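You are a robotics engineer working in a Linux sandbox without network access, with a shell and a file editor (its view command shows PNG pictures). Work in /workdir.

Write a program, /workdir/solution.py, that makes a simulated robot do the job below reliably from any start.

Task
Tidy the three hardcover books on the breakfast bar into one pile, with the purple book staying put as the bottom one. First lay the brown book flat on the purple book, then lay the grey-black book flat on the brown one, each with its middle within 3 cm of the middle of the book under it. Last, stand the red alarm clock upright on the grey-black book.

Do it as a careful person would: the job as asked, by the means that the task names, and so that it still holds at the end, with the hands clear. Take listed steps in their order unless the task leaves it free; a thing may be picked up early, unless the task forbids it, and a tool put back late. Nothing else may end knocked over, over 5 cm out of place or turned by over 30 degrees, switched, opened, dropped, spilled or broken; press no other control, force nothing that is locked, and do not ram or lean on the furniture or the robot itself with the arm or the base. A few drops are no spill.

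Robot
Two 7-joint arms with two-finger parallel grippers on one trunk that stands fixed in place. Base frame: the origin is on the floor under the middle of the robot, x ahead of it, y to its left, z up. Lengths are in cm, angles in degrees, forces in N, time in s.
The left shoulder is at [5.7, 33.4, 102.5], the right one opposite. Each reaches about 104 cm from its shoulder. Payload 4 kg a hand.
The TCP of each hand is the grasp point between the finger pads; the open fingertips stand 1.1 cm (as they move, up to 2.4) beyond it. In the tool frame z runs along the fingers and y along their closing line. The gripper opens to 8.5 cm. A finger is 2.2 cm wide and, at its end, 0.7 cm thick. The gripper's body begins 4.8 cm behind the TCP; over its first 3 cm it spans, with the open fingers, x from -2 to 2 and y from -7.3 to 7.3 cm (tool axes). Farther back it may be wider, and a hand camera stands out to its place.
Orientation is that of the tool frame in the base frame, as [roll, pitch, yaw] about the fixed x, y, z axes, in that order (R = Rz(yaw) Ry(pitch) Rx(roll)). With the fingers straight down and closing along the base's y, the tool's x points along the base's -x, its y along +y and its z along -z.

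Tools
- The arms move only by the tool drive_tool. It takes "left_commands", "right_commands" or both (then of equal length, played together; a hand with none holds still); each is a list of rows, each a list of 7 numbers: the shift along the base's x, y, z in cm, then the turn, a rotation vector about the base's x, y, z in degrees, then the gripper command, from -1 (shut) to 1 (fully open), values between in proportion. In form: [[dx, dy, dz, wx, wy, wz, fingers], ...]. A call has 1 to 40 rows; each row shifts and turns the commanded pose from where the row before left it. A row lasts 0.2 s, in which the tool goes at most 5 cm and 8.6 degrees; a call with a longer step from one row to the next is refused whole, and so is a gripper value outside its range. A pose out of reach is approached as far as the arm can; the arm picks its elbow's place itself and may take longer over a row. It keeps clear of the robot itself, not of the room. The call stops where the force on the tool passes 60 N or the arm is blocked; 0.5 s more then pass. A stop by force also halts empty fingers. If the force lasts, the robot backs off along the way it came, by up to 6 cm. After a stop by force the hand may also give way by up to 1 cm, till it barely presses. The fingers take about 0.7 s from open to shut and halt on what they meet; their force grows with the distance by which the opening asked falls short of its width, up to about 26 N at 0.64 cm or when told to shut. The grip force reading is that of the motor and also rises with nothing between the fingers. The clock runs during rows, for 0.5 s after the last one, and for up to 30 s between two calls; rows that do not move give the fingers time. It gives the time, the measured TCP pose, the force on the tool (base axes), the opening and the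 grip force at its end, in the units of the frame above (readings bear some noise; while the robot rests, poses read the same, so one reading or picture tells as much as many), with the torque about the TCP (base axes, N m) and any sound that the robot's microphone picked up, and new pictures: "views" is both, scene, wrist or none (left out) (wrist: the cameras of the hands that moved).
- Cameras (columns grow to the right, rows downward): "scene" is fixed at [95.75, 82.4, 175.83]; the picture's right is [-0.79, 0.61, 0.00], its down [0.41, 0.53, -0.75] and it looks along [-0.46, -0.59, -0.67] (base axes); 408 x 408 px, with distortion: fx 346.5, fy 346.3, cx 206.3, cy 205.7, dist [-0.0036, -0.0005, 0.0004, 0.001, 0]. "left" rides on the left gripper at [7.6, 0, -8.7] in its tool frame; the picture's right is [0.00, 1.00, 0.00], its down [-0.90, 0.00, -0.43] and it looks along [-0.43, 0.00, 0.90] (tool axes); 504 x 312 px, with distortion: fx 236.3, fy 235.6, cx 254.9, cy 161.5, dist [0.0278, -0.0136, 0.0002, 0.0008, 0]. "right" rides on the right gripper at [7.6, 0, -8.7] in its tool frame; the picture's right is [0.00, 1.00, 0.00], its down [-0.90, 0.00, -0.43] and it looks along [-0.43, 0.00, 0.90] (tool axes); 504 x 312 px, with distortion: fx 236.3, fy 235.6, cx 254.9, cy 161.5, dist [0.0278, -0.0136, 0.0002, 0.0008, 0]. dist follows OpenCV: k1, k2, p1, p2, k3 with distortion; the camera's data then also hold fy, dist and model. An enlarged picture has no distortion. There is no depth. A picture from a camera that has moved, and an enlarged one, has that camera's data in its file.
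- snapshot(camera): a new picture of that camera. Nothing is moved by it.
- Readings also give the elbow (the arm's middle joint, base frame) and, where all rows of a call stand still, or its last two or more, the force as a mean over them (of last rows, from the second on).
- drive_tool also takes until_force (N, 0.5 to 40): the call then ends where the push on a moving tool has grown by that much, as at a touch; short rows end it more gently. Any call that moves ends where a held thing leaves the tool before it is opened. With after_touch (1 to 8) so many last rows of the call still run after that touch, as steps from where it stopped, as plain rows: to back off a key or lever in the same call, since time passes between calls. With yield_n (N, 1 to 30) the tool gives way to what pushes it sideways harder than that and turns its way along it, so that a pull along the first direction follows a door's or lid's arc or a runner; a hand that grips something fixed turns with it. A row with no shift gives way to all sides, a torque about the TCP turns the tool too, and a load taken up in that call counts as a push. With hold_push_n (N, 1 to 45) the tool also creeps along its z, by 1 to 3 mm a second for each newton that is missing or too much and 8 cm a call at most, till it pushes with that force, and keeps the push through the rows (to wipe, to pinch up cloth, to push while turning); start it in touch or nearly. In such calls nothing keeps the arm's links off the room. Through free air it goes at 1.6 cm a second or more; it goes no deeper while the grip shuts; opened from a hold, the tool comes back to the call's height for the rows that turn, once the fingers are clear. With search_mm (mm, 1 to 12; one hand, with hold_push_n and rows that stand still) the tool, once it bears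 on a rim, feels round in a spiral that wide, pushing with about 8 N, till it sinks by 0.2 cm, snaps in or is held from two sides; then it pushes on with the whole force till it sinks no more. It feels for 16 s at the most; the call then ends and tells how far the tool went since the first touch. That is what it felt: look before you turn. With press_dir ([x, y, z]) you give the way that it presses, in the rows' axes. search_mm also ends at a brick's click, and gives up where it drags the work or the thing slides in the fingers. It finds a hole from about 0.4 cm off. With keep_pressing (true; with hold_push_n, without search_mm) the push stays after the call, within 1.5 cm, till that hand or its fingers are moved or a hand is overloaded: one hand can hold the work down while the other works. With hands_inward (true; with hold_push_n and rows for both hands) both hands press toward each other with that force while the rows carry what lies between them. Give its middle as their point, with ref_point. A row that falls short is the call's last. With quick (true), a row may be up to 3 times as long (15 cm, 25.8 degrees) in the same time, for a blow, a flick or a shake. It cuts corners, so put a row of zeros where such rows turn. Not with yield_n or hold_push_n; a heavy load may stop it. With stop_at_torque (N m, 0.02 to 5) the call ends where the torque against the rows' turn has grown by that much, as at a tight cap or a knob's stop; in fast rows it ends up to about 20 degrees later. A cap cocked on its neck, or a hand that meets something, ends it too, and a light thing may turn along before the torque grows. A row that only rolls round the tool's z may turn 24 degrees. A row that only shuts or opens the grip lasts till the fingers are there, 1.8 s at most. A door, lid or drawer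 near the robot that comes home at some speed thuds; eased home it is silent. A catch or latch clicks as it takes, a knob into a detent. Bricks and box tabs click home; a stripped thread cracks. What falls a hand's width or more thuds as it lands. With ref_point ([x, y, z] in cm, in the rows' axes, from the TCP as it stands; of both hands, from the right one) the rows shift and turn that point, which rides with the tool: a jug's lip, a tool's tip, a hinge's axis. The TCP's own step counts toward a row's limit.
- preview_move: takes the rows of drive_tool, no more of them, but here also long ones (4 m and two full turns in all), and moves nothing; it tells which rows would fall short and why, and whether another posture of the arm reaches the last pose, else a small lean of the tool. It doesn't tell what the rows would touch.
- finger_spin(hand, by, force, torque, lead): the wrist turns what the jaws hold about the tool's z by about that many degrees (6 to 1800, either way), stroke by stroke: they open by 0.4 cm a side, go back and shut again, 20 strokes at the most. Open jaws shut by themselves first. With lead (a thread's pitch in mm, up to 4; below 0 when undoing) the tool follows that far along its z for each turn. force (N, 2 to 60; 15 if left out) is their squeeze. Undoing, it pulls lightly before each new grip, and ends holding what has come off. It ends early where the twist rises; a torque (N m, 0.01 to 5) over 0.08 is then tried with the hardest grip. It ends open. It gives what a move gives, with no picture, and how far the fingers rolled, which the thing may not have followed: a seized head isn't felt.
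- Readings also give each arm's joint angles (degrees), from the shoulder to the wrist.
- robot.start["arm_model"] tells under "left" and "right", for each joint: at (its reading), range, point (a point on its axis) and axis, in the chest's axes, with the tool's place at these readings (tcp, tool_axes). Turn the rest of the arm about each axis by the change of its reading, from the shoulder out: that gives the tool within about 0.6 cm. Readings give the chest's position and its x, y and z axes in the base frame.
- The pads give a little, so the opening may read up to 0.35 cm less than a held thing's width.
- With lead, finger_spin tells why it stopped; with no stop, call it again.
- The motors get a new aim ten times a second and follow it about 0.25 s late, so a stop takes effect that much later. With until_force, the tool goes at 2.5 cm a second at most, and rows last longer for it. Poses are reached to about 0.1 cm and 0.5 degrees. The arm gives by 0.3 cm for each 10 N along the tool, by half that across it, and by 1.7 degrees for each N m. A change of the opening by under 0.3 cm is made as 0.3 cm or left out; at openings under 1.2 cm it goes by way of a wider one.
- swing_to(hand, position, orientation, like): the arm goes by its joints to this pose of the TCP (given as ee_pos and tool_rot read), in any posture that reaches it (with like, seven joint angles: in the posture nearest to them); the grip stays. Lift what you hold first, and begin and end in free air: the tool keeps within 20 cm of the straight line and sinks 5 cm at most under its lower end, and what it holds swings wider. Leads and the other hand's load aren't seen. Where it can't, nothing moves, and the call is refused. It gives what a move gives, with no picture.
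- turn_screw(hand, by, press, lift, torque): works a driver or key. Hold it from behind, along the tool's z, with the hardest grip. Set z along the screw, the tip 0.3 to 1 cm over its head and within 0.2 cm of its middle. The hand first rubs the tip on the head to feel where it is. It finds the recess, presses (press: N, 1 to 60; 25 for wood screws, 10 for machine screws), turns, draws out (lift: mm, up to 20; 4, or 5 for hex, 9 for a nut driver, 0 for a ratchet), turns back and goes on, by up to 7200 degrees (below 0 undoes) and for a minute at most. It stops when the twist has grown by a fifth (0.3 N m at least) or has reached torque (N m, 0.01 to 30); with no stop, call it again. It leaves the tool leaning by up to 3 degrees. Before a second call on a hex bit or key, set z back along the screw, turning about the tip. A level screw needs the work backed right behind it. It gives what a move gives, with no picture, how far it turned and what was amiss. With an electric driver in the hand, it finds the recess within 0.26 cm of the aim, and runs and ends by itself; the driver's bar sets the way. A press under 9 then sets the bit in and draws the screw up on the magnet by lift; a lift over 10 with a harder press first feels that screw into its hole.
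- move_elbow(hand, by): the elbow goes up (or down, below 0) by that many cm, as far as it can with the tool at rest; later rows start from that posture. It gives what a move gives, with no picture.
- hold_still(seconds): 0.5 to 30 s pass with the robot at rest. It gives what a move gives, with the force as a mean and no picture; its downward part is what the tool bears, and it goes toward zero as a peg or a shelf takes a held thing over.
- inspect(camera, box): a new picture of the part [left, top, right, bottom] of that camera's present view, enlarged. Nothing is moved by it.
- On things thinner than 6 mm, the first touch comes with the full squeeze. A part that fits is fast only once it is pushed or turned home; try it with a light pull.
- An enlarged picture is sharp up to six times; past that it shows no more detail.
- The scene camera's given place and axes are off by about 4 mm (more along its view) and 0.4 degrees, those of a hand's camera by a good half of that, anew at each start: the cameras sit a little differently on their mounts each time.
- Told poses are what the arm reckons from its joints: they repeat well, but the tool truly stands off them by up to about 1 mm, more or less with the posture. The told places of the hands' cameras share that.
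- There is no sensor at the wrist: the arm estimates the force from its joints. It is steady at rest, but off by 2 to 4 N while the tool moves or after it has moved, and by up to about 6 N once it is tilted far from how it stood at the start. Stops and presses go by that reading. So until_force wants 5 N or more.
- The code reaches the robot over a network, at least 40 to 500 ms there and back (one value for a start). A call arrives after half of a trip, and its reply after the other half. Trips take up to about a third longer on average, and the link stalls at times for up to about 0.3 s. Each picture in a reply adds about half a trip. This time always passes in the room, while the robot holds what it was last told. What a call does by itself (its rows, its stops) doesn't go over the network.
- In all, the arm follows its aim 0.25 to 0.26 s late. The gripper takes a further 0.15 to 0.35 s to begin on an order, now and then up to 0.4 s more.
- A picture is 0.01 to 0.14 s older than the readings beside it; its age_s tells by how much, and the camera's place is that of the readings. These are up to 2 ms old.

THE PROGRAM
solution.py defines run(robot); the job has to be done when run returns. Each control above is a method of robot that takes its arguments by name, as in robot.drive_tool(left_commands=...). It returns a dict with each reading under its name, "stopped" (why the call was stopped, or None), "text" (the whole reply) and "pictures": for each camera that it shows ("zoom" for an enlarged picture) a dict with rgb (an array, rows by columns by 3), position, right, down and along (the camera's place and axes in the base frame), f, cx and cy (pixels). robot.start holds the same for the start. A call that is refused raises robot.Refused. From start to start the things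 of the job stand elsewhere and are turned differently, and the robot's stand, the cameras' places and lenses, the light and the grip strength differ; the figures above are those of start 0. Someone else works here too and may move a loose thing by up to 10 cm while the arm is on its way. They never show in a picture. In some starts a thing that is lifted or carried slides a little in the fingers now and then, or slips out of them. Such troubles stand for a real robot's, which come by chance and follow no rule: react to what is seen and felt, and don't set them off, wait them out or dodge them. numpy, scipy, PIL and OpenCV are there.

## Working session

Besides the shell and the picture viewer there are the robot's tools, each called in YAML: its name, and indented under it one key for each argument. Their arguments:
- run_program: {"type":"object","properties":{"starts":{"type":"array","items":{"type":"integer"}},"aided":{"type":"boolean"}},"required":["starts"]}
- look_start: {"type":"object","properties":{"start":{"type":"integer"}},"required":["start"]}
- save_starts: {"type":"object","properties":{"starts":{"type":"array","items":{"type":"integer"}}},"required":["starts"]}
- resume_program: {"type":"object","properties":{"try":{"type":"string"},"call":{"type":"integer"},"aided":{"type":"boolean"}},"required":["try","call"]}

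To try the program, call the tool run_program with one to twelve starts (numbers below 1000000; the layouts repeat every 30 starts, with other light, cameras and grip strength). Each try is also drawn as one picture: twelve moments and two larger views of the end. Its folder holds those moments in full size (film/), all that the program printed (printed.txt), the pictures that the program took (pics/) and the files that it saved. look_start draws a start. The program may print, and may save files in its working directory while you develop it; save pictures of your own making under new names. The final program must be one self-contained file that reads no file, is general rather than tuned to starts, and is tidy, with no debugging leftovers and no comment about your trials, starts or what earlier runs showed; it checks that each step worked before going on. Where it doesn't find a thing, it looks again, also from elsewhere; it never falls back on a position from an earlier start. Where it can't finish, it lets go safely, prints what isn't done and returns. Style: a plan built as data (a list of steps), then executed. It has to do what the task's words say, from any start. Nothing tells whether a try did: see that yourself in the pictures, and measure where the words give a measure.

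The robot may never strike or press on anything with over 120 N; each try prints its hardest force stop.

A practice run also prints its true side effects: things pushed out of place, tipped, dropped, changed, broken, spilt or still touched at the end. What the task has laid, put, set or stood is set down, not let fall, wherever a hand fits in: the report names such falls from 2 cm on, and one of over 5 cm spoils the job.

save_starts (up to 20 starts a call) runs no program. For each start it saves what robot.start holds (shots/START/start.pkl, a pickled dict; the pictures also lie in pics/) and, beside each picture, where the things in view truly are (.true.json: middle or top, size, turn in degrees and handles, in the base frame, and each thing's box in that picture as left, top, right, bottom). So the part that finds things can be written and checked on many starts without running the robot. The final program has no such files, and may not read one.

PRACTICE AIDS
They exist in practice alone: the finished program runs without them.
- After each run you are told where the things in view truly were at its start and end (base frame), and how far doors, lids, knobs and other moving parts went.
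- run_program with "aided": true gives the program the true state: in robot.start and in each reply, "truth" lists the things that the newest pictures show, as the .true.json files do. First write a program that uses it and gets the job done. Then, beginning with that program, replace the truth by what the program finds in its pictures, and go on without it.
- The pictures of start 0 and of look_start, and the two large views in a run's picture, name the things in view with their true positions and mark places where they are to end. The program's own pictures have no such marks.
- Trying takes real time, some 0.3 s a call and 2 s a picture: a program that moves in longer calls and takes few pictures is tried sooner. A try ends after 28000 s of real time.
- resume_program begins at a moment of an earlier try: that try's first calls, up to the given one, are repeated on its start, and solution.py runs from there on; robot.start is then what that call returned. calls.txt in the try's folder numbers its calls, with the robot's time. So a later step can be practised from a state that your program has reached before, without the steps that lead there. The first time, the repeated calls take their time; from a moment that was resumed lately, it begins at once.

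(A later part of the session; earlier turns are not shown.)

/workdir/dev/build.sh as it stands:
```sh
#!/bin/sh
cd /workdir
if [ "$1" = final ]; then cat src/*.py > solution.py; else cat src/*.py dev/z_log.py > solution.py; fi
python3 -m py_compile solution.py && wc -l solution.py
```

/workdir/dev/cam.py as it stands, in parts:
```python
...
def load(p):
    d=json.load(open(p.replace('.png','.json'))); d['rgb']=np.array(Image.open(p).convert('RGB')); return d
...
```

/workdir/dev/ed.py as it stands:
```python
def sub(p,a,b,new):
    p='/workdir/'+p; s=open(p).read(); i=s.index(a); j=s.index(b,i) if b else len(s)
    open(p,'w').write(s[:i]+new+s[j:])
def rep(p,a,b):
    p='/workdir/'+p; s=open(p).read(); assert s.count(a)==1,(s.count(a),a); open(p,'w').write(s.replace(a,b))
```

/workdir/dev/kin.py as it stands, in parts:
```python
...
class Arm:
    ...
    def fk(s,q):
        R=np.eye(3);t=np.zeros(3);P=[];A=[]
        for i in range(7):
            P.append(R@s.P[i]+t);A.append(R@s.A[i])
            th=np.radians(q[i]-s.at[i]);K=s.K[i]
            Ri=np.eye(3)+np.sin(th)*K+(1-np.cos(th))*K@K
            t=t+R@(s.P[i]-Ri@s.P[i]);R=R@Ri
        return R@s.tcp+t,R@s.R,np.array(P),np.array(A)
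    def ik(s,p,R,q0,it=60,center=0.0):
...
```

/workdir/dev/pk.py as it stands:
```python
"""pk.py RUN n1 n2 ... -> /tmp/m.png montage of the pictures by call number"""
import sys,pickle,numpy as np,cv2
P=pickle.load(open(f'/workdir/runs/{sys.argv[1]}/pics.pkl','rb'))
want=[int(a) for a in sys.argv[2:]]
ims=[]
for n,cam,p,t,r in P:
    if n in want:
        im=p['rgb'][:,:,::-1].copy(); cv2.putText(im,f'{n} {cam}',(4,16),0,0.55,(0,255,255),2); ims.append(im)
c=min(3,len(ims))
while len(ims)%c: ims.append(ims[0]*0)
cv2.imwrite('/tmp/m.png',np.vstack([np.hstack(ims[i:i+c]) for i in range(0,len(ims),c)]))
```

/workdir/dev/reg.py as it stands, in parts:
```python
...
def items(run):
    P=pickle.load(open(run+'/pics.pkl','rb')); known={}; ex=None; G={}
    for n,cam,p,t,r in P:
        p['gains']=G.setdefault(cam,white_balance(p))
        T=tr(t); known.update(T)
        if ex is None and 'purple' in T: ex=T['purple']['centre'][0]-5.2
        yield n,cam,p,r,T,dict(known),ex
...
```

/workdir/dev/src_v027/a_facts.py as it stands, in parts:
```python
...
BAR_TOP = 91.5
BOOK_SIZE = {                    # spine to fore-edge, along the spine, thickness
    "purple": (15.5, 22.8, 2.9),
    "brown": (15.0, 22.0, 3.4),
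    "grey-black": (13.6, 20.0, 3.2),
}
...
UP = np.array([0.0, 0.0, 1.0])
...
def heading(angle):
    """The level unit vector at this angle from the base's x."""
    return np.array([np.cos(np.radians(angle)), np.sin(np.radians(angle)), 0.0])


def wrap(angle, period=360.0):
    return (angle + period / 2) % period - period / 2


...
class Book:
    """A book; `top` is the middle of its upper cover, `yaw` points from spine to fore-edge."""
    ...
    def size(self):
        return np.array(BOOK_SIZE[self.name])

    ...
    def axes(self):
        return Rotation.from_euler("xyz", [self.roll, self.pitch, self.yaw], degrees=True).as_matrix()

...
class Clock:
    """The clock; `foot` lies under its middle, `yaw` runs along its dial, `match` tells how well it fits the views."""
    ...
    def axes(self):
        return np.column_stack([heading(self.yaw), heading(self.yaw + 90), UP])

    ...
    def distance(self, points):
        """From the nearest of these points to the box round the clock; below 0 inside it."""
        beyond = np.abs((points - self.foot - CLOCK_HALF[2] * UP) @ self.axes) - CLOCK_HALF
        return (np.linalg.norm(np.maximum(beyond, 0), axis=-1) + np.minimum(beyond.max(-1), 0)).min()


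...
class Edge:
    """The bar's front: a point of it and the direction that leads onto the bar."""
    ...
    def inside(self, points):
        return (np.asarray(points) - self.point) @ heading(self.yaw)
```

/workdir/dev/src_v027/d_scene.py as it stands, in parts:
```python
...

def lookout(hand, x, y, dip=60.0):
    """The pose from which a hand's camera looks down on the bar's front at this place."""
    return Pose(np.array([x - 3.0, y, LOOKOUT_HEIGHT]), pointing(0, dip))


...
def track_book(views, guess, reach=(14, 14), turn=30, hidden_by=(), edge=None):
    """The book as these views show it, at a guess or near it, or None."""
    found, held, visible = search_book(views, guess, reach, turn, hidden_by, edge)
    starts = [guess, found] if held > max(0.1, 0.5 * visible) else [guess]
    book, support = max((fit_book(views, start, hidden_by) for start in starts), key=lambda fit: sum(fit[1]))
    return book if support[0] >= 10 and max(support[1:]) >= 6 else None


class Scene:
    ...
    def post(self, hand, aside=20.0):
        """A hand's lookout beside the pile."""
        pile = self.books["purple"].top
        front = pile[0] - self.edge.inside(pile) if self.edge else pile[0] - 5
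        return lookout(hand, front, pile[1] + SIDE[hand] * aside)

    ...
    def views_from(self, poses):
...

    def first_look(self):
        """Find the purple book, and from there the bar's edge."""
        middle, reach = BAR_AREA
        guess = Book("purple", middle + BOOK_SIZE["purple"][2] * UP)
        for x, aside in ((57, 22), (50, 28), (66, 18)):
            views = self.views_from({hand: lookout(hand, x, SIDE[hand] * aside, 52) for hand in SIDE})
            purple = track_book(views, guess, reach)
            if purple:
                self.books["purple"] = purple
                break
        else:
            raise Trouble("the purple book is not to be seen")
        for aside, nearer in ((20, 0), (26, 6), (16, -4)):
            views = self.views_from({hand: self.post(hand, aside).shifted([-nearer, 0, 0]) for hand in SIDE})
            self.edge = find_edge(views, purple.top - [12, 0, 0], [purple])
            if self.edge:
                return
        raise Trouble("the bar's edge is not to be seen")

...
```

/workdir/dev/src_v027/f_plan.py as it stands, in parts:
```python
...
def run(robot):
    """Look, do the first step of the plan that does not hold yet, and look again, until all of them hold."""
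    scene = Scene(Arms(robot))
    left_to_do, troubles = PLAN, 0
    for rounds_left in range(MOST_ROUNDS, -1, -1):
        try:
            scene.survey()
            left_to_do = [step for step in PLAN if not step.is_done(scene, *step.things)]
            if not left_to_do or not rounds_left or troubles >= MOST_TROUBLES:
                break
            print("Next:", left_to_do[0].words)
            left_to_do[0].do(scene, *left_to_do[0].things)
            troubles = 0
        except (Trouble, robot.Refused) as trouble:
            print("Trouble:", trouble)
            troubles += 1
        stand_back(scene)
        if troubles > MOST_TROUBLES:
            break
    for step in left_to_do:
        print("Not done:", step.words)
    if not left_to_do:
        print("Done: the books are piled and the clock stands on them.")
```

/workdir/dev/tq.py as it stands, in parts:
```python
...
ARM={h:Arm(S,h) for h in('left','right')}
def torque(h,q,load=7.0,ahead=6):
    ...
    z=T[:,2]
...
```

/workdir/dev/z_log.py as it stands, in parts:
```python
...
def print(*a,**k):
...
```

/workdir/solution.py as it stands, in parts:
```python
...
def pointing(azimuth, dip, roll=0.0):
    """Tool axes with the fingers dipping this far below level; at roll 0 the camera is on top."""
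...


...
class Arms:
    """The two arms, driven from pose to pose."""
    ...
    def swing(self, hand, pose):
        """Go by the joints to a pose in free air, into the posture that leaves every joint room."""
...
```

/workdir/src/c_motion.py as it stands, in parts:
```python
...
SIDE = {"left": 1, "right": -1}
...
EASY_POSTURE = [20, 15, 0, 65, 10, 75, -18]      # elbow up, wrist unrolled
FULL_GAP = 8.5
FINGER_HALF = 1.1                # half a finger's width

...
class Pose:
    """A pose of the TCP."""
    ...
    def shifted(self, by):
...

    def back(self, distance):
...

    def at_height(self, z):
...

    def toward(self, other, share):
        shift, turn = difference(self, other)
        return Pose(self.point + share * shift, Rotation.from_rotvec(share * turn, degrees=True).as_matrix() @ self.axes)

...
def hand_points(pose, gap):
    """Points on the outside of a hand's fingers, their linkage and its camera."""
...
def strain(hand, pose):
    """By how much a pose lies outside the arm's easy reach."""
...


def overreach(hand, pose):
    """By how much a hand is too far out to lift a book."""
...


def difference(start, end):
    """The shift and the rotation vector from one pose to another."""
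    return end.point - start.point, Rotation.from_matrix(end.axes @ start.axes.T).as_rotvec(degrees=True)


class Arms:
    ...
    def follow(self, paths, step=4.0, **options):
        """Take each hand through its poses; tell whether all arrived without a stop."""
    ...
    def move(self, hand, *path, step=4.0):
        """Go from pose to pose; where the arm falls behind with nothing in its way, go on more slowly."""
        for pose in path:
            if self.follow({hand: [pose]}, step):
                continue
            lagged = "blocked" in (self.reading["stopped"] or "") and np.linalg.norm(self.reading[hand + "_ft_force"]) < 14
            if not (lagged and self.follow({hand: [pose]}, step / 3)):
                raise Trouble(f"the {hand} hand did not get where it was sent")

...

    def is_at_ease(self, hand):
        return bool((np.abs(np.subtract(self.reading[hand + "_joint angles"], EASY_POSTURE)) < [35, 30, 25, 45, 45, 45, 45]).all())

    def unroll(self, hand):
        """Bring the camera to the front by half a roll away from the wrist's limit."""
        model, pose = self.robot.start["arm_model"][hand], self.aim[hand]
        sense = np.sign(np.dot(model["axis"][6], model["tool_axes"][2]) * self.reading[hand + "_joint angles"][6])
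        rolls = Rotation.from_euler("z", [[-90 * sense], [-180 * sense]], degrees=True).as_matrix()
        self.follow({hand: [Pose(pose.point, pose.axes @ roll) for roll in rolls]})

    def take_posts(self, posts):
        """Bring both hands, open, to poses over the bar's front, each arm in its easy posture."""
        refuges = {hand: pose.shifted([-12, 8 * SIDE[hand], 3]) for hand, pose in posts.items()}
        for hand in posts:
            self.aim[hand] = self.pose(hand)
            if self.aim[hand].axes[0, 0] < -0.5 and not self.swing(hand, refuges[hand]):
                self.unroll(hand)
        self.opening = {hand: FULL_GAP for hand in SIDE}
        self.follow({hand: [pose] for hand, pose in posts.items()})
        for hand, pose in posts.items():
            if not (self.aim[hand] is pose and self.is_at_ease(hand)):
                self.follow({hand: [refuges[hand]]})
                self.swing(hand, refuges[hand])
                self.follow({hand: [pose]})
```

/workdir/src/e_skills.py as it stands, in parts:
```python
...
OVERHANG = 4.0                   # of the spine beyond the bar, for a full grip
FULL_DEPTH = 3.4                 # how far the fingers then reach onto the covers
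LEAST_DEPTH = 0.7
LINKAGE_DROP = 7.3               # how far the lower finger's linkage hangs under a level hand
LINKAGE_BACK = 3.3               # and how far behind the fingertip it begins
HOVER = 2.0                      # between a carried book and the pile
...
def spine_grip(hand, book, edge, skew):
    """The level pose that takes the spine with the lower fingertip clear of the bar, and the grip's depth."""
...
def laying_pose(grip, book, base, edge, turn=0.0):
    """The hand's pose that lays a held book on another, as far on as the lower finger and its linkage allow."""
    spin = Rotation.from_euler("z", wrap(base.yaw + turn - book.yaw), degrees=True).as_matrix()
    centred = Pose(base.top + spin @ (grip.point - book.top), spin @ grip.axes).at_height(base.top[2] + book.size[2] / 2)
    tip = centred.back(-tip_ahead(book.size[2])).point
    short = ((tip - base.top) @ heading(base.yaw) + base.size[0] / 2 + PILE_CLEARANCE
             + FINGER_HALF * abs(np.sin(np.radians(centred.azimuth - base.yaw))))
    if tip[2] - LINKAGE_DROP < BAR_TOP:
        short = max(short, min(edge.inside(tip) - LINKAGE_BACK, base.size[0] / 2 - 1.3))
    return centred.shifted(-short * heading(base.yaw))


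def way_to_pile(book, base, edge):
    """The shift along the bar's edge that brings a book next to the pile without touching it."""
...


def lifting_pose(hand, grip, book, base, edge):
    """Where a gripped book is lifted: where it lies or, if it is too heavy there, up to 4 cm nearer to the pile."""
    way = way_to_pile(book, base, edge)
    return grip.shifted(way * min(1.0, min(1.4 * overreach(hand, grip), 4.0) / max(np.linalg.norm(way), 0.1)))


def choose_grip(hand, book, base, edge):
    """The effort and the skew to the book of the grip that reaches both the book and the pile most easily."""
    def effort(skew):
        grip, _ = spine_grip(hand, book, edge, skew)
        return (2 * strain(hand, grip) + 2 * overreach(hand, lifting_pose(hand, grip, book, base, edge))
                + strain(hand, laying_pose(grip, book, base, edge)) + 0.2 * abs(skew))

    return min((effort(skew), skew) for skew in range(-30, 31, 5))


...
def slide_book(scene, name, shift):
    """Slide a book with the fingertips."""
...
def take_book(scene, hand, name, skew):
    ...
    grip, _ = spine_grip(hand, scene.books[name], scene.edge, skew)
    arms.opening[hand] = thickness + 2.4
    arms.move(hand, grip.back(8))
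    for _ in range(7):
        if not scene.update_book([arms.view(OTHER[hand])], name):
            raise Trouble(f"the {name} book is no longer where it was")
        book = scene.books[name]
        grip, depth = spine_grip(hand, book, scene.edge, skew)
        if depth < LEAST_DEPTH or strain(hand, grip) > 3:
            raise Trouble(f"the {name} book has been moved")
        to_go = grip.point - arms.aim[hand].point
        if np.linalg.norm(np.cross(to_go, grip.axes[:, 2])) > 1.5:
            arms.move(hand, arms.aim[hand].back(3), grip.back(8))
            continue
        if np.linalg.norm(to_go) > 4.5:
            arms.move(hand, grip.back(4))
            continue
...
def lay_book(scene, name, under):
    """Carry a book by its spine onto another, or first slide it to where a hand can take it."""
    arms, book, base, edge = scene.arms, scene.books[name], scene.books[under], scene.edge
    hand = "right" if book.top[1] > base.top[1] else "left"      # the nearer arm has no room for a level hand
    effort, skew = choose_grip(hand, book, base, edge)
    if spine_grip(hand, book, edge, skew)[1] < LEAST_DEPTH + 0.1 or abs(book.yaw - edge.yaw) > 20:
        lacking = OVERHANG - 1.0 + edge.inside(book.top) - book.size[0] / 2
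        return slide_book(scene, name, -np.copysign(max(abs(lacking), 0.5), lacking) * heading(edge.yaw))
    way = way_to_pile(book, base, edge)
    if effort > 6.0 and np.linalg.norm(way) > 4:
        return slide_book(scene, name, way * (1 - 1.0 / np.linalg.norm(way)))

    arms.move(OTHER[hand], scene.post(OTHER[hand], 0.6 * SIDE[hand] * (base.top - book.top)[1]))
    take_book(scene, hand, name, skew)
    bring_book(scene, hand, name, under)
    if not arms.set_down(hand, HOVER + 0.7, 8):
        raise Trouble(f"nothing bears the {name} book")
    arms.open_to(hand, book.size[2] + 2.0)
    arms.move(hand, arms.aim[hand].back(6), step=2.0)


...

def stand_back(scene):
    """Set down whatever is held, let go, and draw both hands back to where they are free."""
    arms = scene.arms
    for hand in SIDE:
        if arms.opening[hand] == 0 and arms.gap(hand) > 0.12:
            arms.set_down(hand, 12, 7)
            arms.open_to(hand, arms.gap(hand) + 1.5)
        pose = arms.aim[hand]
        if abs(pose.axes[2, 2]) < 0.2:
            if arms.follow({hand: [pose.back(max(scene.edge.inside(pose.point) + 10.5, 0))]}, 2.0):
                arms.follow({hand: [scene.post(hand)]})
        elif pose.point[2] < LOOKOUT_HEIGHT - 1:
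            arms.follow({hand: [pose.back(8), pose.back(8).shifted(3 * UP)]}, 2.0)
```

```bash
cd /workdir; cat > dev/sw.py <<'E'
import re,glob,pickle,sys,numpy as np
sys.path.insert(0,'dev')
from kin import Arm
exec(''.join(open(f'/workdir/src/{f}.py').read() for f in ('a_facts','b_vision','c_motion')))
np.set_printoptions(precision=1,suppress=True,linewidth=200)
S=pickle.load(open('shots/0/start.pkl','rb')); ARM={h:Arm(S,h) for h in SIDE}
out=[]
for f in sorted(glob.glob('runs/02[3789]*/log.txt')+glob.glob('runs/03*/log.txt')):
    last={}; clock=None
    for l in open(f):
        m=re.search(r'clock=(\[.*?\]) yaw(\S+) tilt(\S+)',l)
        if m and float(m[3])<20: clock=Clock(np.array(eval(m[1]))-7.6*UP,float(m[2]))
        m=re.match(r'(\d+) t=(\S+) (\S+) (left|right) n=(\d+) p=(\[.*?\]) r=(\[.*?\]) F=(\[.*?\]) gap=(\S+) q=(\[.*?\])',l)
        if not m: continue
        h=m[4]; q=np.array(eval(m[10]),float)
        if 'swing' in m[3] and int(m[1])>12:
            q0,p0,t0=last[h]; best=(99,)
            for s in np.linspace(0,1,41):
                t,T,P,A=ARM[h].fk(q0+s*(q-q0))
                d=clock.distance(hand_points(Pose(t,T),float(m[9])))
                d2=clock.distance(np.vstack([np.linspace(t-10*T[:,2],P[5],8),np.linspace(P[5],P[3],10)]))-4.5
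                best=min(best,(round(min(d,d2),1),round(s,2),d<d2,*t.round()))
            out.append((*best,f[5:-8],m[1],h,p0,q0,round(float(m[2])-t0,1)))
        last[h]=q,m[6],float(m[2])
for o in sorted(out,key=lambda o:o[0])[:16]: print(*o)
E
python3 dev/sw.py
```

```text
3.7 0.18 True 56.0 -1.0 115.0 029_start65 113 right [58.03, -3.79, 122.96] [-44.  47. -91.  90.  -3.  29. 143.] 10.5
4.0 0.15 True 56.0 13.0 115.0 028_start44 113 left [56.69, 14.55, 122.72] [-62.  46. -95.  96. -10.  34. 151.] 8.5
4.3 0.12 True 56.0 11.0 116.0 027_start37 148 left [55.34, 12.72, 122.91] [ -64.   44. -100.  102.   -4.   24.  140.] 8.1
4.7 0.12 True 56.0 11.0 116.0 029_start67 156 left [55.74, 12.14, 122.96] [-63.  44. -99. 102.  -4.  23. 140.] 8.1
5.0 0.1 True 60.0 17.0 115.0 029_start73 115 left [58.65, 17.6, 122.86] [ -67.   47. -103.  104.   22.   20.  115.] 8.2
5.1 0.12 True 56.0 12.0 115.0 029_start72 113 left [55.43, 13.66, 122.55] [ -64.   46. -101.  102.    1.   25.  137.] 8.0
5.4 0.12 True 60.0 16.0 113.0 027_start43 154 left [58.2, 17.07, 122.89] [ -66.   48. -105.  104.   29.   21.  108.] 6.8
5.5 0.15 True 56.0 12.0 114.0 027_start42 134 left [55.45, 13.5, 122.69] [ -65.   45. -100.  102.   -3.   25.  140.] 8.1
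5.6 0.12 True 60.0 18.0 114.0 028_start48 115 left [58.52, 18.05, 122.7] [ -69.   45. -101.  104.   10.   19.  125.] 8.1
6.0 0.12 True 59.0 17.0 115.0 027_start18 115 left [58.33, 17.66, 122.79] [-70.  42. -99. 104.  -2.  19. 136.] 7.9
6.2 0.12 True 65.0 18.0 118.0 027_start30 137 left [63.48, 15.55, 122.85] [-60.  35. -91. 102.  25.   9. 101.] 5.9
6.5 0.1 True 65.0 16.0 117.0 028_start60 126 left [63.56, 15.91, 123.14] [-59.  42. -95.  99.  24.  15. 109.] 6.5
7.5 0.05 True 64.0 -3.0 122.0 029_start69 139 right [63.39, -1.9, 122.89] [-35.  29. -76.  98.  46.   4.  72.] 5.6
7.7 0.0 True 62.0 0.0 122.0 027_start19 143 right [62.11, 0.34, 122.79] [ 17.  10. -12. 102.  59.  -6.  35.] 5.5
8.0 0.0 True 64.0 -0.0 123.0 028_start49 134 right [64.17, 0.14, 122.93] [ 14.  12. -14.  99.  67.  -6.  28.] 5.1
8.0 0.0 True 59.0 10.0 122.0 028_start62 267 left [58.69, 9.63, 122.86] [  0.   1. -12. 112.  82. -21.  16.] 6.2
```

```bash
cd /workdir; sed -n 150,160p runs/029_start67/calls.txt; cat > dev/x5.py <<'E'
def _run(robot):
    a=Arms(robot)
    robot.hold_still(seconds=2)
    robot.snapshot(camera='scene')
    a.swing('left',Pose(np.array([41.33,30.23,127.1]),pointing(0,60)))
    robot.snapshot(camera='scene')
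E
cat src/*.py dev/z_log.py dev/x5.py > solution.py
```

```text
150 248.6 s drive_tool
151 249.8 s drive_tool
152 251.6 s drive_tool
153 253.7 s drive_tool
154 253.8 s snapshot
155 255.9 s drive_tool
156 264.0 s swing_to
157 265.5 s drive_tool
158 265.6 s snapshot
159 265.8 s snapshot
160 267.6 s drive_tool
```

resume_program:
  try: "029_start67"
  call: 155
  aided: true

```text
start 67: the program ran to its end; ended at 267 s after 4 calls; force stops 0; side effects: none; picture: runs/030_start67/film.png
truly, at the start (base frame, cm): book middle [61.8, 29.5, 93.2], turned -46.0 degrees; book middle [61.5, 2.6, 93.0], turned 0.0 degrees; book middle [61.0, -27.0, 93.1], turned 0.0 degrees; alarm clock middle [77.6, 23.9, 99.1], turned 26.0 degrees
truly, at the end (base frame, cm): book middle [61.8, 2.5, 96.1], turned 4.0 degrees; book middle [61.5, 2.5, 93.0], turned 1.0 degrees; book middle [61.7, 2.2, 99.4], turned 5.0 degrees; alarm clock middle [61.7, 1.5, 108.6], turned 29.0 degrees
```

```bash
cd /workdir; cat runs/030_start67/log.txt | cut -c1-330; ls runs/029_start67/film runs/029_start67/pics | tail -40; python3 dev/pk.py 029_start67 147 154 158 159
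```

```text
2 snap scene [] TRUTH brown=[61.8, 2.5, 96.1] yaw4.0 tilt90 z[94.4, 97.8] purple=[61.5, 2.5, 93.0] yaw1.0 tilt90 z[91.5, 94.4] grey-black=[61.7, 2.2, 99.4] yaw5.0 tilt90 z[97.8, 101.0] clock=[61.7, 1.5, 108.6] yaw29.0 tilt4 z[100.7, 116.4]
3 t=267.1 swing left n=0 p=[41.37, 30.24, 127.19] r=[179.8, -29.9, -0.1] F=[1.5, -0.7, -0.3] gap=1.8 q=[3, -13, -2, 83, 2, 80, -6] 
4 snap scene [] 
139_right.json
139_right.png
149_left.json
149_left.png
150_right.json
150_right.png
161_left.json
161_left.png
162_right.json
162_right.png
166_left.json
166_left.png
168_left.json
168_left.png
170_left.json
170_left.png
177_right.json
177_right.png
185_left.json
185_left.png
190_left.json
190_left.png
191_right.json
191_right.png
193_left.json
193_left.png
194_right.json
194_right.png
196_left.json
196_left.png
197_right.json
197_right.png
199_left.json
199_left.png
200_right.json
200_right.png
202_left.json
202_left.png
203_right.json
203_right.png
```

View /workdir/runs/030_start67/film.png

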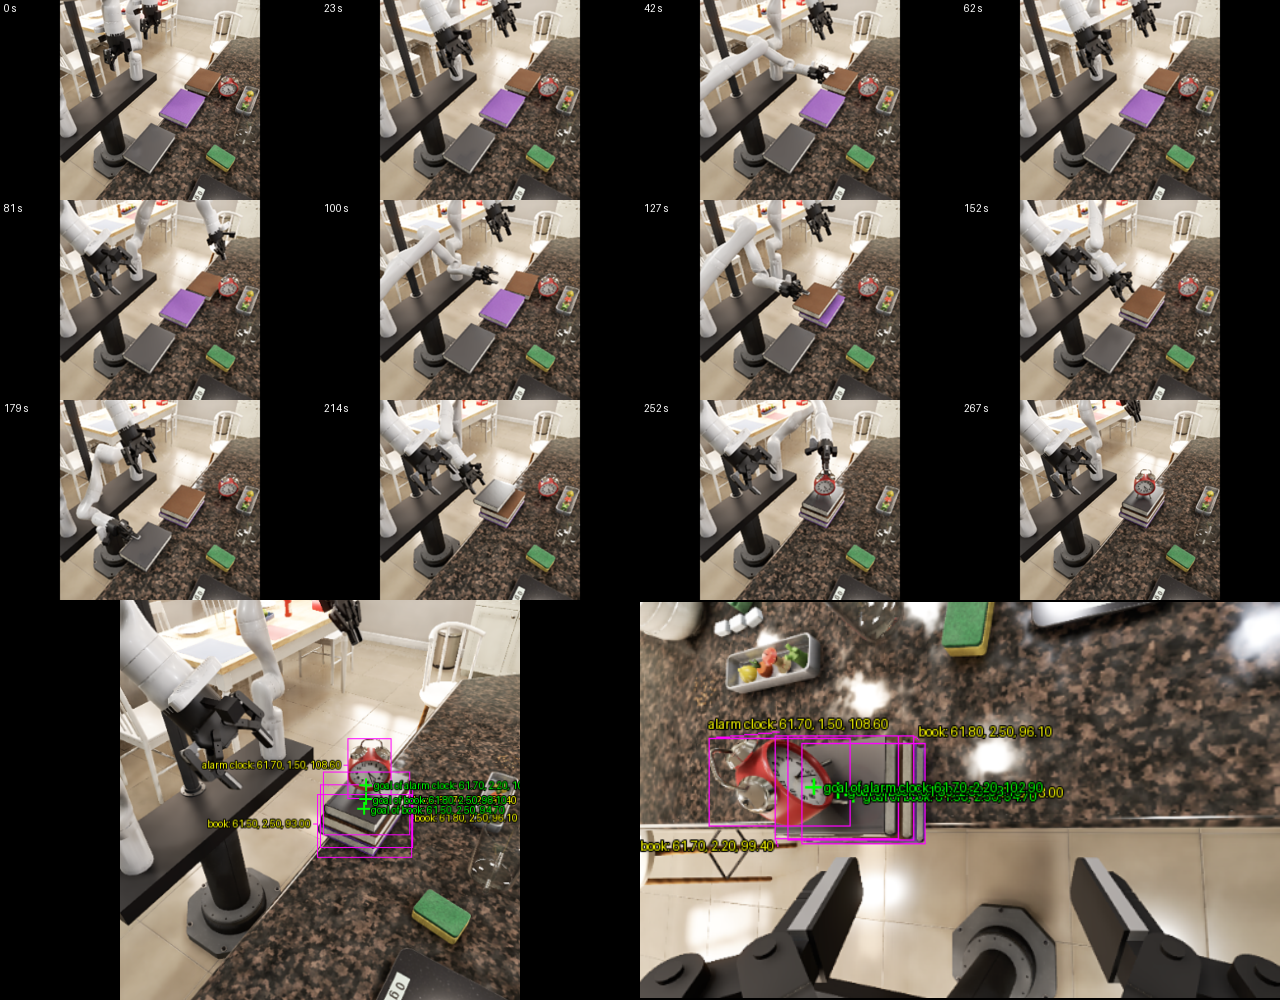

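```bash
cd /workdir; cat > dev/x5.py <<'E'
def _run(robot):
    robot.snapshot(camera='scene')
    robot.hold_still(seconds=2)
    robot.snapshot(camera='scene')
E
cat src/*.py dev/z_log.py dev/x5.py > solution.py
```

```text
(no output)
```

resume_program:
  try: "029_start67"
  call: 156
  aided: true

```text
start 67: the program ran to its end; ended at 267 s after 3 calls; force stops 0; side effects: none; picture: runs/031_start67/film.png
truly, at the start (base frame, cm): book middle [61.8, 29.5, 93.2], turned -46.0 degrees; book middle [61.5, 2.6, 93.0], turned 0.0 degrees; book middle [61.0, -27.0, 93.1], turned 0.0 degrees; alarm clock middle [77.6, 23.9, 99.1], turned 26.0 degrees
truly, at the end (base frame, cm): book middle [61.8, 2.5, 96.1], turned 4.0 degrees; book middle [61.5, 2.5, 93.0], turned 1.0 degrees; book middle [61.7, 2.2, 99.4], turned 5.0 degrees; alarm clock middle [61.7, 1.5, 108.6], turned 29.0 degrees
```

resume_program:
  try: "029_start67"
  call: 157
  aided: true

```text
start 67: the program ran to its end; ended at 269 s after 3 calls; force stops 0; side effects: none; picture: runs/032_start67/film.png
truly, at the start (base frame, cm): book middle [61.8, 29.5, 93.2], turned -46.0 degrees; book middle [61.5, 2.6, 93.0], turned 0.0 degrees; book middle [61.0, -27.0, 93.1], turned 0.0 degrees; alarm clock middle [77.6, 23.9, 99.1], turned 26.0 degrees
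truly, at the end (base frame, cm): book middle [61.8, 2.5, 96.1], turned 4.0 degrees; book middle [61.5, 2.5, 93.0], turned 1.0 degrees; book middle [61.7, 2.2, 99.4], turned 5.0 degrees; alarm clock middle [61.7, 1.5, 108.6], turned 29.0 degrees
```

View /tmp/m.png

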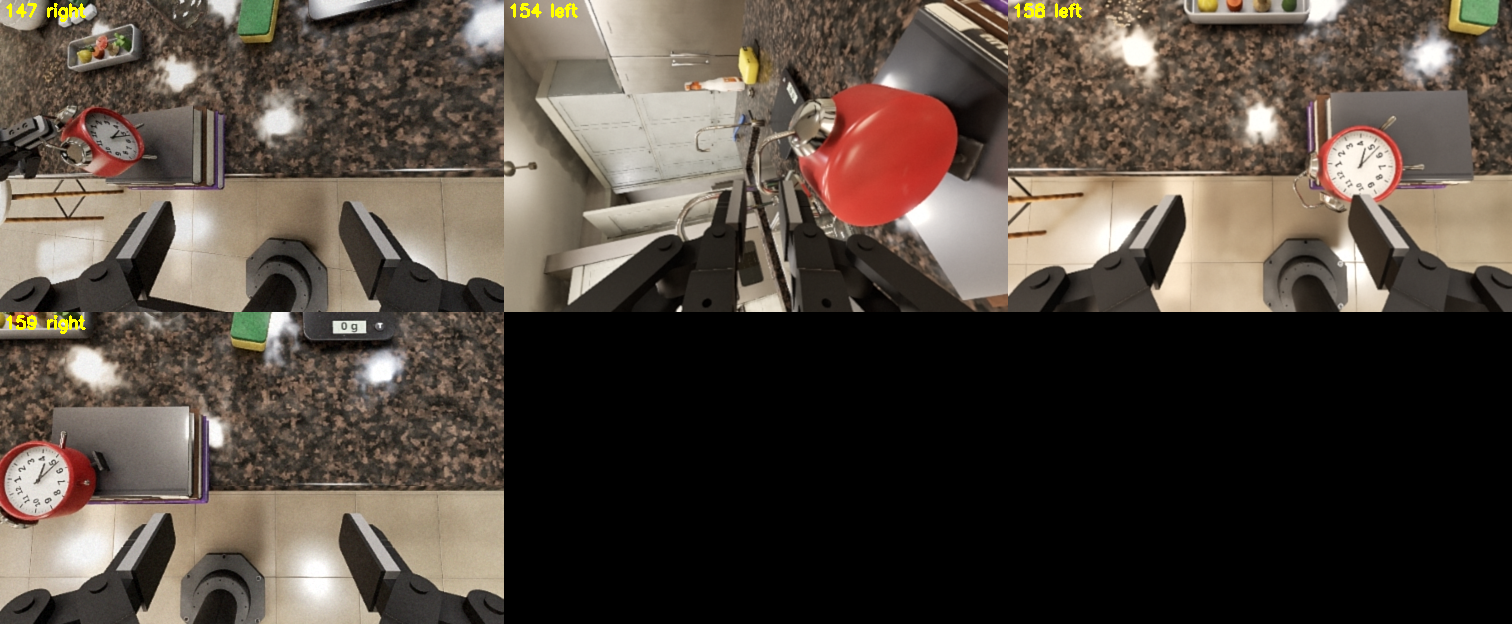

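```bash
cd /workdir; python3 - <<'E'
exec(open('dev/ed.py').read())
sub('src/c_motion.py',"    def is_at_ease(",None,'''    def unroll(self, hand):
        """Bring the camera to the front by half a roll away from the wrist's limit."""
        model, pose = self.robot.start["arm_model"][hand], self.aim[hand]
        sense = np.sign(np.dot(model["axis"][6], model["tool_axes"][2]) * self.reading[hand + "_joint angles"][6])
        rolls = Rotation.from_euler("z", [[-90 * sense], [-180 * sense]], degrees=True).as_matrix()
        self.follow({hand: [Pose(pose.point, pose.axes @ roll) for roll in rolls]})

    def face_forward(self, hand, post):
        """Turn a hand whose camera is at the back, on its way to a post."""
        if self.aim[hand].axes[0, 0] < -0.5 and not self.swing(hand, refuge(hand, post)):
            self.unroll(hand)

    def is_at_ease(self, hand):
        return bool((np.abs(np.subtract(self.reading[hand + "_joint angles"], EASY_POSTURE)) < EASY_LEEWAY).all())

    def ease(self, hand, post):
        """Bring an arm into its easy posture, well back from the things on the bar, and the hand to a post."""
        self.follow({hand: [refuge(hand, post)]})
        self.swing(hand, refuge(hand, post))
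        self.follow({hand: [post]})

    def take_posts(self, posts):
        """Bring both hands, open, to poses over the bar's front."""
        self.aim = {hand: self.pose(hand) for hand in SIDE}
        self.opening = {hand: FULL_GAP for hand in SIDE}
        self.follow({hand: [post] for hand, post in posts.items()})
        for hand, post in posts.items():
            if self.aim[hand] is not post:
                self.ease(hand, post)
''')
rep('src/c_motion.py',"FULL_GAP = 8.5\n","EASY_LEEWAY = [35, 30, 25, 45, 45, 45, 45]\nFULL_GAP = 8.5\n")
rep('src/c_motion.py',"def difference(start, end):",'''def refuge(hand, post):
    """A pose back from a post, where an arm has room to swing."""
    return post.shifted([-12, 8 * SIDE[hand], 3])


def difference(start, end):''')
rep('src/c_motion.py','''lagged = "blocked" in (self.reading["stopped"] or "") and''','''lagged = "blocked" in (self.reading["stopped"] or "blocked") and''')
rep('src/d_scene.py','''        for x, aside in ((57, 22), (50, 28), (66, 18)):
            views = self.views_from({hand: lookout(hand, x, SIDE[hand] * aside, 52) for hand in SIDE})
            purple = track_book(views, guess, reach)
''','''        for x, aside in ((57, 22), (50, 28), (66, 18)):
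            posts = {hand: lookout(x, SIDE[hand] * aside, 52) for hand in SIDE}
            for hand, post in posts.items():
                self.arms.face_forward(hand, post)
            purple = track_book(self.views_from(posts), guess, reach)
''')
rep('src/d_scene.py',"def lookout(hand, x, y, dip=60.0):","def lookout(x, y, dip=60.0):")
rep('src/d_scene.py',"return lookout(hand, front,","return lookout(front,")
rep('src/e_skills.py',"pose.back(8).shifted(3 * UP)]","pose.back(8).shifted(5 * UP)]")
rep('src/e_skills.py',"def stand_back(scene):",'''def make_ready(scene):
    """Bring both arms into their easy posture."""
    for hand in SIDE:
        if not scene.arms.is_at_ease(hand):
            scene.arms.ease(hand, scene.post(hand))


def stand_back(scene):''')
rep('src/f_plan.py','''            left_to_do[0].do(''','''            make_ready(scene)
            left_to_do[0].do(''')
sub('src/e_skills.py',"def lifting_pose(","def choose_grip(",'''def lifting_pose(hand, grip, book, base, edge):
    """Where a gripped book is lifted: where it lies or, if it is too heavy there, squared and nearer to the pile."""
    if overreach(hand, grip) and SIDE[hand] * (book.yaw - edge.yaw) > 2:
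        grip, book = grip.turned(edge.yaw - book.yaw, book.top).back(0.4), replace(book, yaw=edge.yaw)
    way = way_to_pile(book, base, edge)
    return grip.shifted(way * min(1.0, min(1.4 * overreach(hand, grip), 4.0) / max(np.linalg.norm(way), 0.1)))


''')
rep('src/c_motion.py',"    def toward(self",'''    def turned(self, angle, pivot):
        """Turned about the plumb line through a point."""
        spin = Rotation.from_euler("z", angle, degrees=True).as_matrix()
        return Pose(pivot + spin @ (self.point - pivot), spin @ self.axes)

    def toward(self''')
rep('src/e_skills.py','''    spin = Rotation.from_euler("z", wrap(base.yaw + turn - book.yaw), degrees=True).as_matrix()
    centred = Pose(base.top + spin @ (grip.point - book.top), spin @ grip.axes).at_height(base.top[2] + book.size[2] / 2)
''','''    centred = grip.turned(base.yaw + turn - book.yaw, book.top).shifted(base.top - book.top)
    centred = centred.at_height(base.top[2] + book.size[2] / 2)
''')
E
grep -n "lookout(" src/*.py; cat dev/sim1.py
```

```text
src/d_scene.py:10:def lookout(x, y, dip=60.0):
src/d_scene.py:41:        return lookout(front, pile[1] + SIDE[hand] * aside)
src/d_scene.py:57:            posts = {hand: lookout(x, SIDE[hand] * aside, 52) for hand in SIDE}
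import sys,collections
exec(''.join(open(f'/workdir/src/{f}.py').read() for f in ('a_facts','b_vision','c_motion','d_scene','e_skills')))
np.set_printoptions(precision=1,suppress=True,linewidth=200)
for n in('brown','grey-black'):
  for px in(61.5,66.5,71.5):
    s=''
    for y in (30,34.5,37,40,44) if n=='brown' else (-28,-32,-36,-39,-42):
        base=Book('purple',np.array([px,7.6 if n=='brown' else -2.4,94.4 if n=='brown' else 97.8]))
        b=Book(n,np.array([px,y,BAR_TOP+BOOK_SIZE[n][2]])); E=Edge(np.array([px-5.2,0,BAR_TOP]),0.0)
        h='right' if n=='brown' else 'left'; e,sk=choose_grip(h,b,base,E); b2=replace(b,top=b.top-[1.7,0,0]); g,_=spine_grip(h,b2,E,sk)
        s+=f' y{y}:{h[0]}{sk:+d}/{e:.1f} o{overreach(h,g):.1f}>{overreach(h,lifting_pose(h,g,b2,base,E)):.1f}'
        w=way_to_pile(b,base,E)
        if e>6 and np.linalg.norm(w)>4:
            sc=Scene(None); sc.edge=E; sc.books={'purple':base,n:b}; sc.clock=Clock(np.array([px+16,0,BAR_TOP]),0)
            hh,gap,P=choose_stroke(sc,b,w*(1-1/np.linalg.norm(w))); s+=f' [{hh[0]} az{P[2].azimuth:.0f} dip{-np.degrees(np.arcsin(P[2].axes[2,2])):.0f} gap{gap} dx{P[2].point[0]-px:.0f} st{[round(float(strain(hh,p))) for p in P]}]'
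    print(n[:5],px,s)
for px in(61.5,66.5,71.5,76):
  for py in (-2.4,7.6):
    s=''
    for d in(-4,4):
        base=Book('purple',np.array([px,py,94.4])); b=Book('brown',np.array([px,py-d,97.8])); E=Edge(np.array([min(px,71.5)-5.2,0,BAR_TOP]),0.0)
        sc=Scene(None); sc.edge=E; sc.books={'purple':base,'brown':b}; sc.clock=Clock(np.array([px+16,0,BAR_TOP]),0)
        hh,gap,P=choose_stroke(sc,b,np.array([0,d,0.])); s+=f' d{d} [{hh[0]} az{P[2].azimuth:.0f} dip{-np.degrees(np.arcsin(P[2].axes[2,2])):.0f} gap{gap} dx{P[2].point[0]-px:.0f} st{[round(float(strain(hh,p))) for p in P]}]'
    print(px,py,s)
```

```bash
cd /workdir; cat > dev/sim2.py <<'E'
import sys
sys.path.insert(0,'dev')
import tq
exec(''.join(open(f'/workdir/src/{f}.py').read() for f in ('a_facts','b_vision','c_motion','d_scene','e_skills')))
np.set_printoptions(precision=1,suppress=True,linewidth=200)
for n,h,py,ys in(('brown','right',7.6,(33,35,37,39,42)),('grey-black','left',-2.4,(-28,-32,-35,-38,-41))):
  for px in(66.5,72.0):
    for yaw in(-19,-11,-5,0,10,19):
      s=''
      for y in ys:
        base=Book('purple',np.array([px,py,94.4 if n=='brown' else 97.8]))
        E=Edge(np.array([px-5.2,0,BAR_TOP]),0.0)
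        b=Book(n,np.array([px-0.3,y,BAR_TOP+BOOK_SIZE[n][2]]),yaw)
        e,sk=choose_grip(h,b,base,E); w=way_to_pile(b,base,E)
        if e>6 and np.linalg.norm(w)>4: s+=f' | y{y}: slide            '; continue
        b2=replace(b,top=np.r_[px-5.2-4+b.size[0]/2*np.cos(np.radians(yaw)),y,b.top[2]]); g,_=spine_grip(h,b2,E,sk); L=lifting_pose(h,g,b2,base,E)
        q0=[69,72,12,60,116,52,-56] if h=='right' else [68,72,-1,65,110,73,-49]
        q,r=tq.ARM[h].ik(L.point+[0,0,1.5],L.axes,q0)
        s+=f' | y{y}:{sk:+3d} e{e:4.1f} st{strain(h,g):.1f} o{overreach(h,L):.1f} T{tq.torque(h,q,8 if n=="brown" else 6)[0]:.1f}'
      print(n[:5],px,f'{yaw:3d}',s)
print(tq.torque('right',[68,73,12,59,115,51,-55],8), tq.torque('right',[64,70,10,70,141,52,-74],8))
E
python3 dev/sim2.py; python3 dev/tq.py | cut -c1-150 | head -24
```

```text
brown 66.5 -19  | y33:+30 e13.4 st2.8 o0.0 T32.5 | y35:+30 e17.2 st4.6 o0.0 T33.3 | y37:+30 e20.9 st6.5 o0.0 T33.5 | y39: slide             | y42: slide            
brown 66.5 -11  | y33:+25 e 6.8 st0.6 o0.0 T32.9 | y35:+30 e 8.0 st0.3 o0.0 T33.3 | y37: slide             | y39: slide             | y42: slide            
brown 66.5  -5  | y33:+20 e 4.0 st0.0 o0.0 T33.3 | y35:+25 e 5.5 st0.0 o0.0 T33.6 | y37: slide             | y39: slide             | y42: slide            
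brown 66.5   0  | y33:+15 e 3.0 st0.0 o0.0 T33.5 | y35:+20 e 4.0 st0.0 o0.0 T33.5 | y37:+20 e 4.9 st0.7 o0.0 T33.5 | y39: slide             | y42: slide            
brown 66.5  10  | y33: +5 e 1.0 st0.0 o0.0 T33.5 | y35: +5 e 1.0 st0.0 o0.0 T33.5 | y37:+10 e 2.0 st0.0 o0.0 T33.4 | y39:+15 e 3.0 st0.0 o0.0 T33.4 | y42: slide            
brown 66.5  19  | y33: +0 e 0.0 st0.0 o0.0 T32.8 | y35: +0 e 0.0 st0.0 o0.0 T33.6 | y37: +0 e 0.0 st0.0 o0.0 T33.5 | y39: +5 e 1.0 st0.0 o0.0 T33.4 | y42:+10 e 2.4 st0.0 o0.8 T33.9
brown 72.0 -19  | y33:+30 e15.8 st4.8 o0.0 T33.5 | y35:+30 e19.5 st6.6 o0.0 T33.4 | y37:+30 e24.4 st8.4 o1.0 T34.0 | y39: slide             | y42: slide            
brown 72.0 -11  | y33:+30 e 7.2 st0.7 o0.0 T33.5 | y35:+30 e10.8 st2.5 o0.0 T33.4 | y37: slide             | y39: slide             | y42: slide            
brown 72.0  -5  | y33:+25 e 5.6 st0.0 o0.5 T33.7 | y35:+30 e 6.0 st0.0 o0.0 T33.4 | y37: slide             | y39: slide             | y42: slide            
brown 72.0   0  | y33:+30 e 6.0 st0.0 o0.1 T33.6 | y35:+30 e 6.0 st0.0 o0.1 T33.6 | y37: slide             | y39: slide             | y42: slide            
brown 72.0  10  | y33:+20 e 4.0 st0.0 o0.2 T33.6 | y35:+20 e 4.0 st0.0 o0.2 T33.6 | y37:+20 e 4.3 st0.0 o0.5 T33.8 | y39: slide             | y42: slide            
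brown 72.0  19  | y33: +5 e 1.1 st0.0 o0.5 T33.8 | y35: +5 e 1.7 st0.0 o0.8 T33.9 | y37: +5 e 1.7 st0.0 o0.8 T33.9 | y39:+15 e 3.7 st0.0 o0.8 T34.0 | y42: slide            
grey- 66.5 -19  | y-28: +0 e 0.0 st0.0 o0.0 T30.0 | y-32: +0 e 0.0 st0.0 o0.0 T31.4 | y-35: +0 e 0.0 st0.0 o0.0 T32.5 | y-38: +0 e 0.0 st0.4 o0.0 T32.2 | y-41:-10 e 2.1 st0.0 o0.1 T32.5
grey- 66.5 -11  | y-28: +0 e 0.0 st0.0 o0.0 T31.0 | y-32: +0 e 0.0 st0.0 o0.0 T32.5 | y-35: -5 e 1.0 st0.0 o0.0 T32.4 | y-38:-10 e 2.1 st0.2 o0.0 T32.2 | y-41: slide            
grey- 66.5  -5  | y-28: +0 e 0.0 st0.0 o0.0 T31.9 | y-32: -5 e 1.0 st0.1 o0.0 T32.5 | y-35:-10 e 2.6 st0.6 o0.0 T32.3 | y-38: slide             | y-41: slide            
grey- 66.5   0  | y-28: -5 e 1.0 st0.0 o0.0 T32.0 | y-32:-10 e 2.8 st0.6 o0.0 T32.5 | y-35: slide             | y-38: slide             | y-41: slide            
grey- 66.5  10  | y-28:-15 e 5.5 st0.1 o0.0 T32.3 | y-32: slide             | y-35: slide             | y-38: slide             | y-41: slide            
grey- 66.5  19  | y-28:-25 e11.2 st0.3 o0.0 T32.5 | y-32: slide             | y-35: slide             | y-38: slide             | y-41: slide            
grey- 72.0 -19  | y-28: +0 e 0.0 st0.0 o0.0 T31.3 | y-32: +0 e 0.0 st0.0 o0.0 T32.3 | y-35: +0 e 0.0 st0.0 o0.0 T32.3 | y-38:-10 e 2.3 st0.0 o0.8 T32.7 | y-41: slide            
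grey- 72.0 -11  | y-28: +0 e 0.0 st0.0 o0.0 T32.3 | y-32: -5 e 1.0 st0.0 o0.0 T32.3 | y-35:-10 e 2.0 st0.0 o0.2 T32.4 | y-38:-20 e 5.3 st0.0 o1.1 T32.9 | y-41: slide            
grey- 72.0  -5  | y-28: -5 e 1.0 st0.0 o0.0 T32.4 | y-32:-10 e 2.0 st0.0 o0.0 T32.3 | y-35:-20 e 4.0 st0.0 o0.0 T32.4 | y-38: slide             | y-41: slide            
grey- 72.0   0  | y-28:-10 e 2.0 st0.0 o0.0 T32.4 | y-32:-15 e 3.4 st0.4 o0.0 T32.3 | y-35: slide             | y-38: slide             | y-41: slide            
grey- 72.0  10  | y-28:-20 e 4.0 st0.0 o0.0 T31.7 | y-32: slide             | y-35: slide             | y-38: slide             | y-41: slide            
grey- 72.0  19  | y-28:-30 e 8.0 st0.1 o0.0 T31.2 | y-32: slide             | y-35: slide             | y-38: slide             | y-41: slide            
(np.float64(35.444128428966714), np.float64(63.686594436632646), np.float64(88.166022670995)) (np.float64(35.03755363516926), np.float64(59.82905671596803), np.float64(88.14417608707741))
[[  5.9934     -33.0012      89.63      ]
 [  6.48986641 -33.20150256 102.47      ]
 [ 14.4902697  -15.11306665 109.66242893]
 [ 21.32619878   3.48306123 116.75807558]
 [ 29.56195701  17.06766391 103.24038815]
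 [ 34.04197175  23.80960738  96.41301892]
 [ 49.75470934  29.57411405  96.06944898]]
36.2 65.5 89.6 029_start49 58 right [63.86, 35.82, 93.47] [91.0, -0.4, 108.3] [68, 75, 11, 53, 112, 51, -50] 3.34  
35.4 63.7 88.2 029_start49 96 right [63.78, 33.78, 93.58] [90.7, -0.1, 108.5] [69, 73, 13, 59, 116, 52, -56] 3.34  
35.4 63.7 88.2 029_start49 115 right [63.72, 33.89, 93.52] [91.0, -0.2, 108.6] [69, 73, 13, 59, 115, 51, -56] 3.34  
35.4 63.7 88.0 029_start49 77 right [63.79, 33.77, 93.59] [91.0, -0.2, 108.3] [69, 73, 12, 59, 115, 52, -55] 3.34  
35.4 63.1 88.1 023_start30 42 right [63.12, 34.21, 93.82] [91.6, 0.0, 110.3] [68, 72, 10, 61, 119, 51, -56] 3.36  STOP  the arm was blocked; th
35.4 62.2 88.6 023_start30 85 right [63.04, 34.95, 93.95] [92.1, -0.4, 114.7] [67, 70, 10, 64, 126, 49, -62] 3.36  STOP  the arm was blocked; th
35.3 62.8 87.8 023_start19 35 right [63.24, 34.26, 93.94] [93.0, 1.5, 110.6] [68, 71, 10, 62, 118, 50, -53] 3.36  STOP  the arm was blocked; th
35.3 62.1 88.5 023_start30 102 right [62.91, 34.75, 93.66] [91.0, 0.2, 114.5] [68, 71, 12, 64, 126, 50, -63] 3.36  STOP  the arm was blocked; th
35.3 61.7 88.3 027_start19 35 right [63.1, 34.46, 93.36] [91.1, -0.1, 115.1] [66, 71, 9, 65, 129, 51, -64] 3.36  
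35.2 62.8 87.6 023_start30 24 right [63.11, 34.22, 94.03] [92.7, 0.9, 110.3] [67, 71, 9, 62, 118, 51, -54] 3.36  STOP  the arm was blocked; th
35.2 61.4 88.3 027_start30 44 right [63.22, 34.17, 93.79] [90.9, -0.2, 115.4] [66, 70, 10, 66, 130, 51, -65] 3.36  
35.1 64.0 85.4 027_start18 24 right [58.28, 34.77, 93.57] [91.1, -0.1, 104.7] [70, 73, 2, 58, 112, 62, -47] 3.37  
35.1 61.9 88.1 023_start30 119 right [63.29, 34.35, 94.38] [92.3, 1.5, 113.9] [68, 70, 12, 65, 124, 48, -60] 3.36  STOP  the arm was blocked; th
35.1 61.6 87.9 023_start19 71 right [63.24, 33.94, 93.97] [92.7, 0.5, 114.3] [67, 69, 10, 66, 126, 49, -62] 3.36  STOP  the arm was blocked; th
35.0 63.7 85.3 029_start73 24 right [58.53, 34.44, 93.49] [91.5, -0.1, 104.8] [71, 72, 4, 59, 111, 61, -48] 3.34  
35.0 60.6 87.4 028_start60 35 right [62.79, 33.96, 93.55] [91.3, -0.3, 115.6] [66, 70, 8, 68, 131, 52, -65] 3.36  
34.9 63.7 85.0 027_start33 24 right [58.14, 34.51, 93.53] [91.4, -0.2, 104.5] [71, 72, 4, 59, 111, 62, -48] 3.35  
```

```bash
cd /workdir; python3 - <<'E'
exec(open('dev/ed.py').read())
rep('src/e_skills.py','''    if spine_grip(hand, book, edge, skew)[1] < LEAST_DEPTH + 0.1 or abs(book.yaw - edge.yaw) > 20:
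        lacking = OVERHANG - 1.0 + edge.inside(book.top) - book.size[0] / 2
        return slide_book(scene, name, -np.copysign(max(abs(lacking), 0.5), lacking) * heading(edge.yaw))
    way = way_to_pile(book, base, edge)
    if effort > 6.0 and np.linalg.norm(way) > 4:
''','''    grip, depth = spine_grip(hand, book, edge, skew)
    way = way_to_pile(book, base, edge)
    apart = np.linalg.norm(way) > 4
    askew = abs(book.yaw - edge.yaw) > 20 or strain(hand, grip) > MOST_STRAIN - 0.5 and not apart
    if depth < LEAST_DEPTH + 0.1 or askew:
        lacking = OVERHANG - 1.0 + edge.inside(book.top) - book.size[0] / 2
        return slide_book(scene, name, -np.copysign(max(abs(lacking), 0.5), lacking) * heading(edge.yaw))
    if effort > 6.0 and apart:
''')
rep('src/e_skills.py',"strain(hand, grip) > 3:","strain(hand, grip) > MOST_STRAIN:")
rep('src/e_skills.py',"LEAST_DEPTH = 0.7\n","LEAST_DEPTH = 0.7\nMOST_STRAIN = 4.5                # of a level hand at the spine\n")
E
sh dev/build.sh; grep -c "been moved" runs/028_start49/log.txt runs/029_start49/log.txt runs/028_start62/log.txt runs/029_start62/log.txt
```

```text
1281 solution.py
runs/028_start49/log.txt:0
runs/029_start49/log.txt:1
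runs/028_start62/log.txt:0
runs/029_start62/log.txt:1
```

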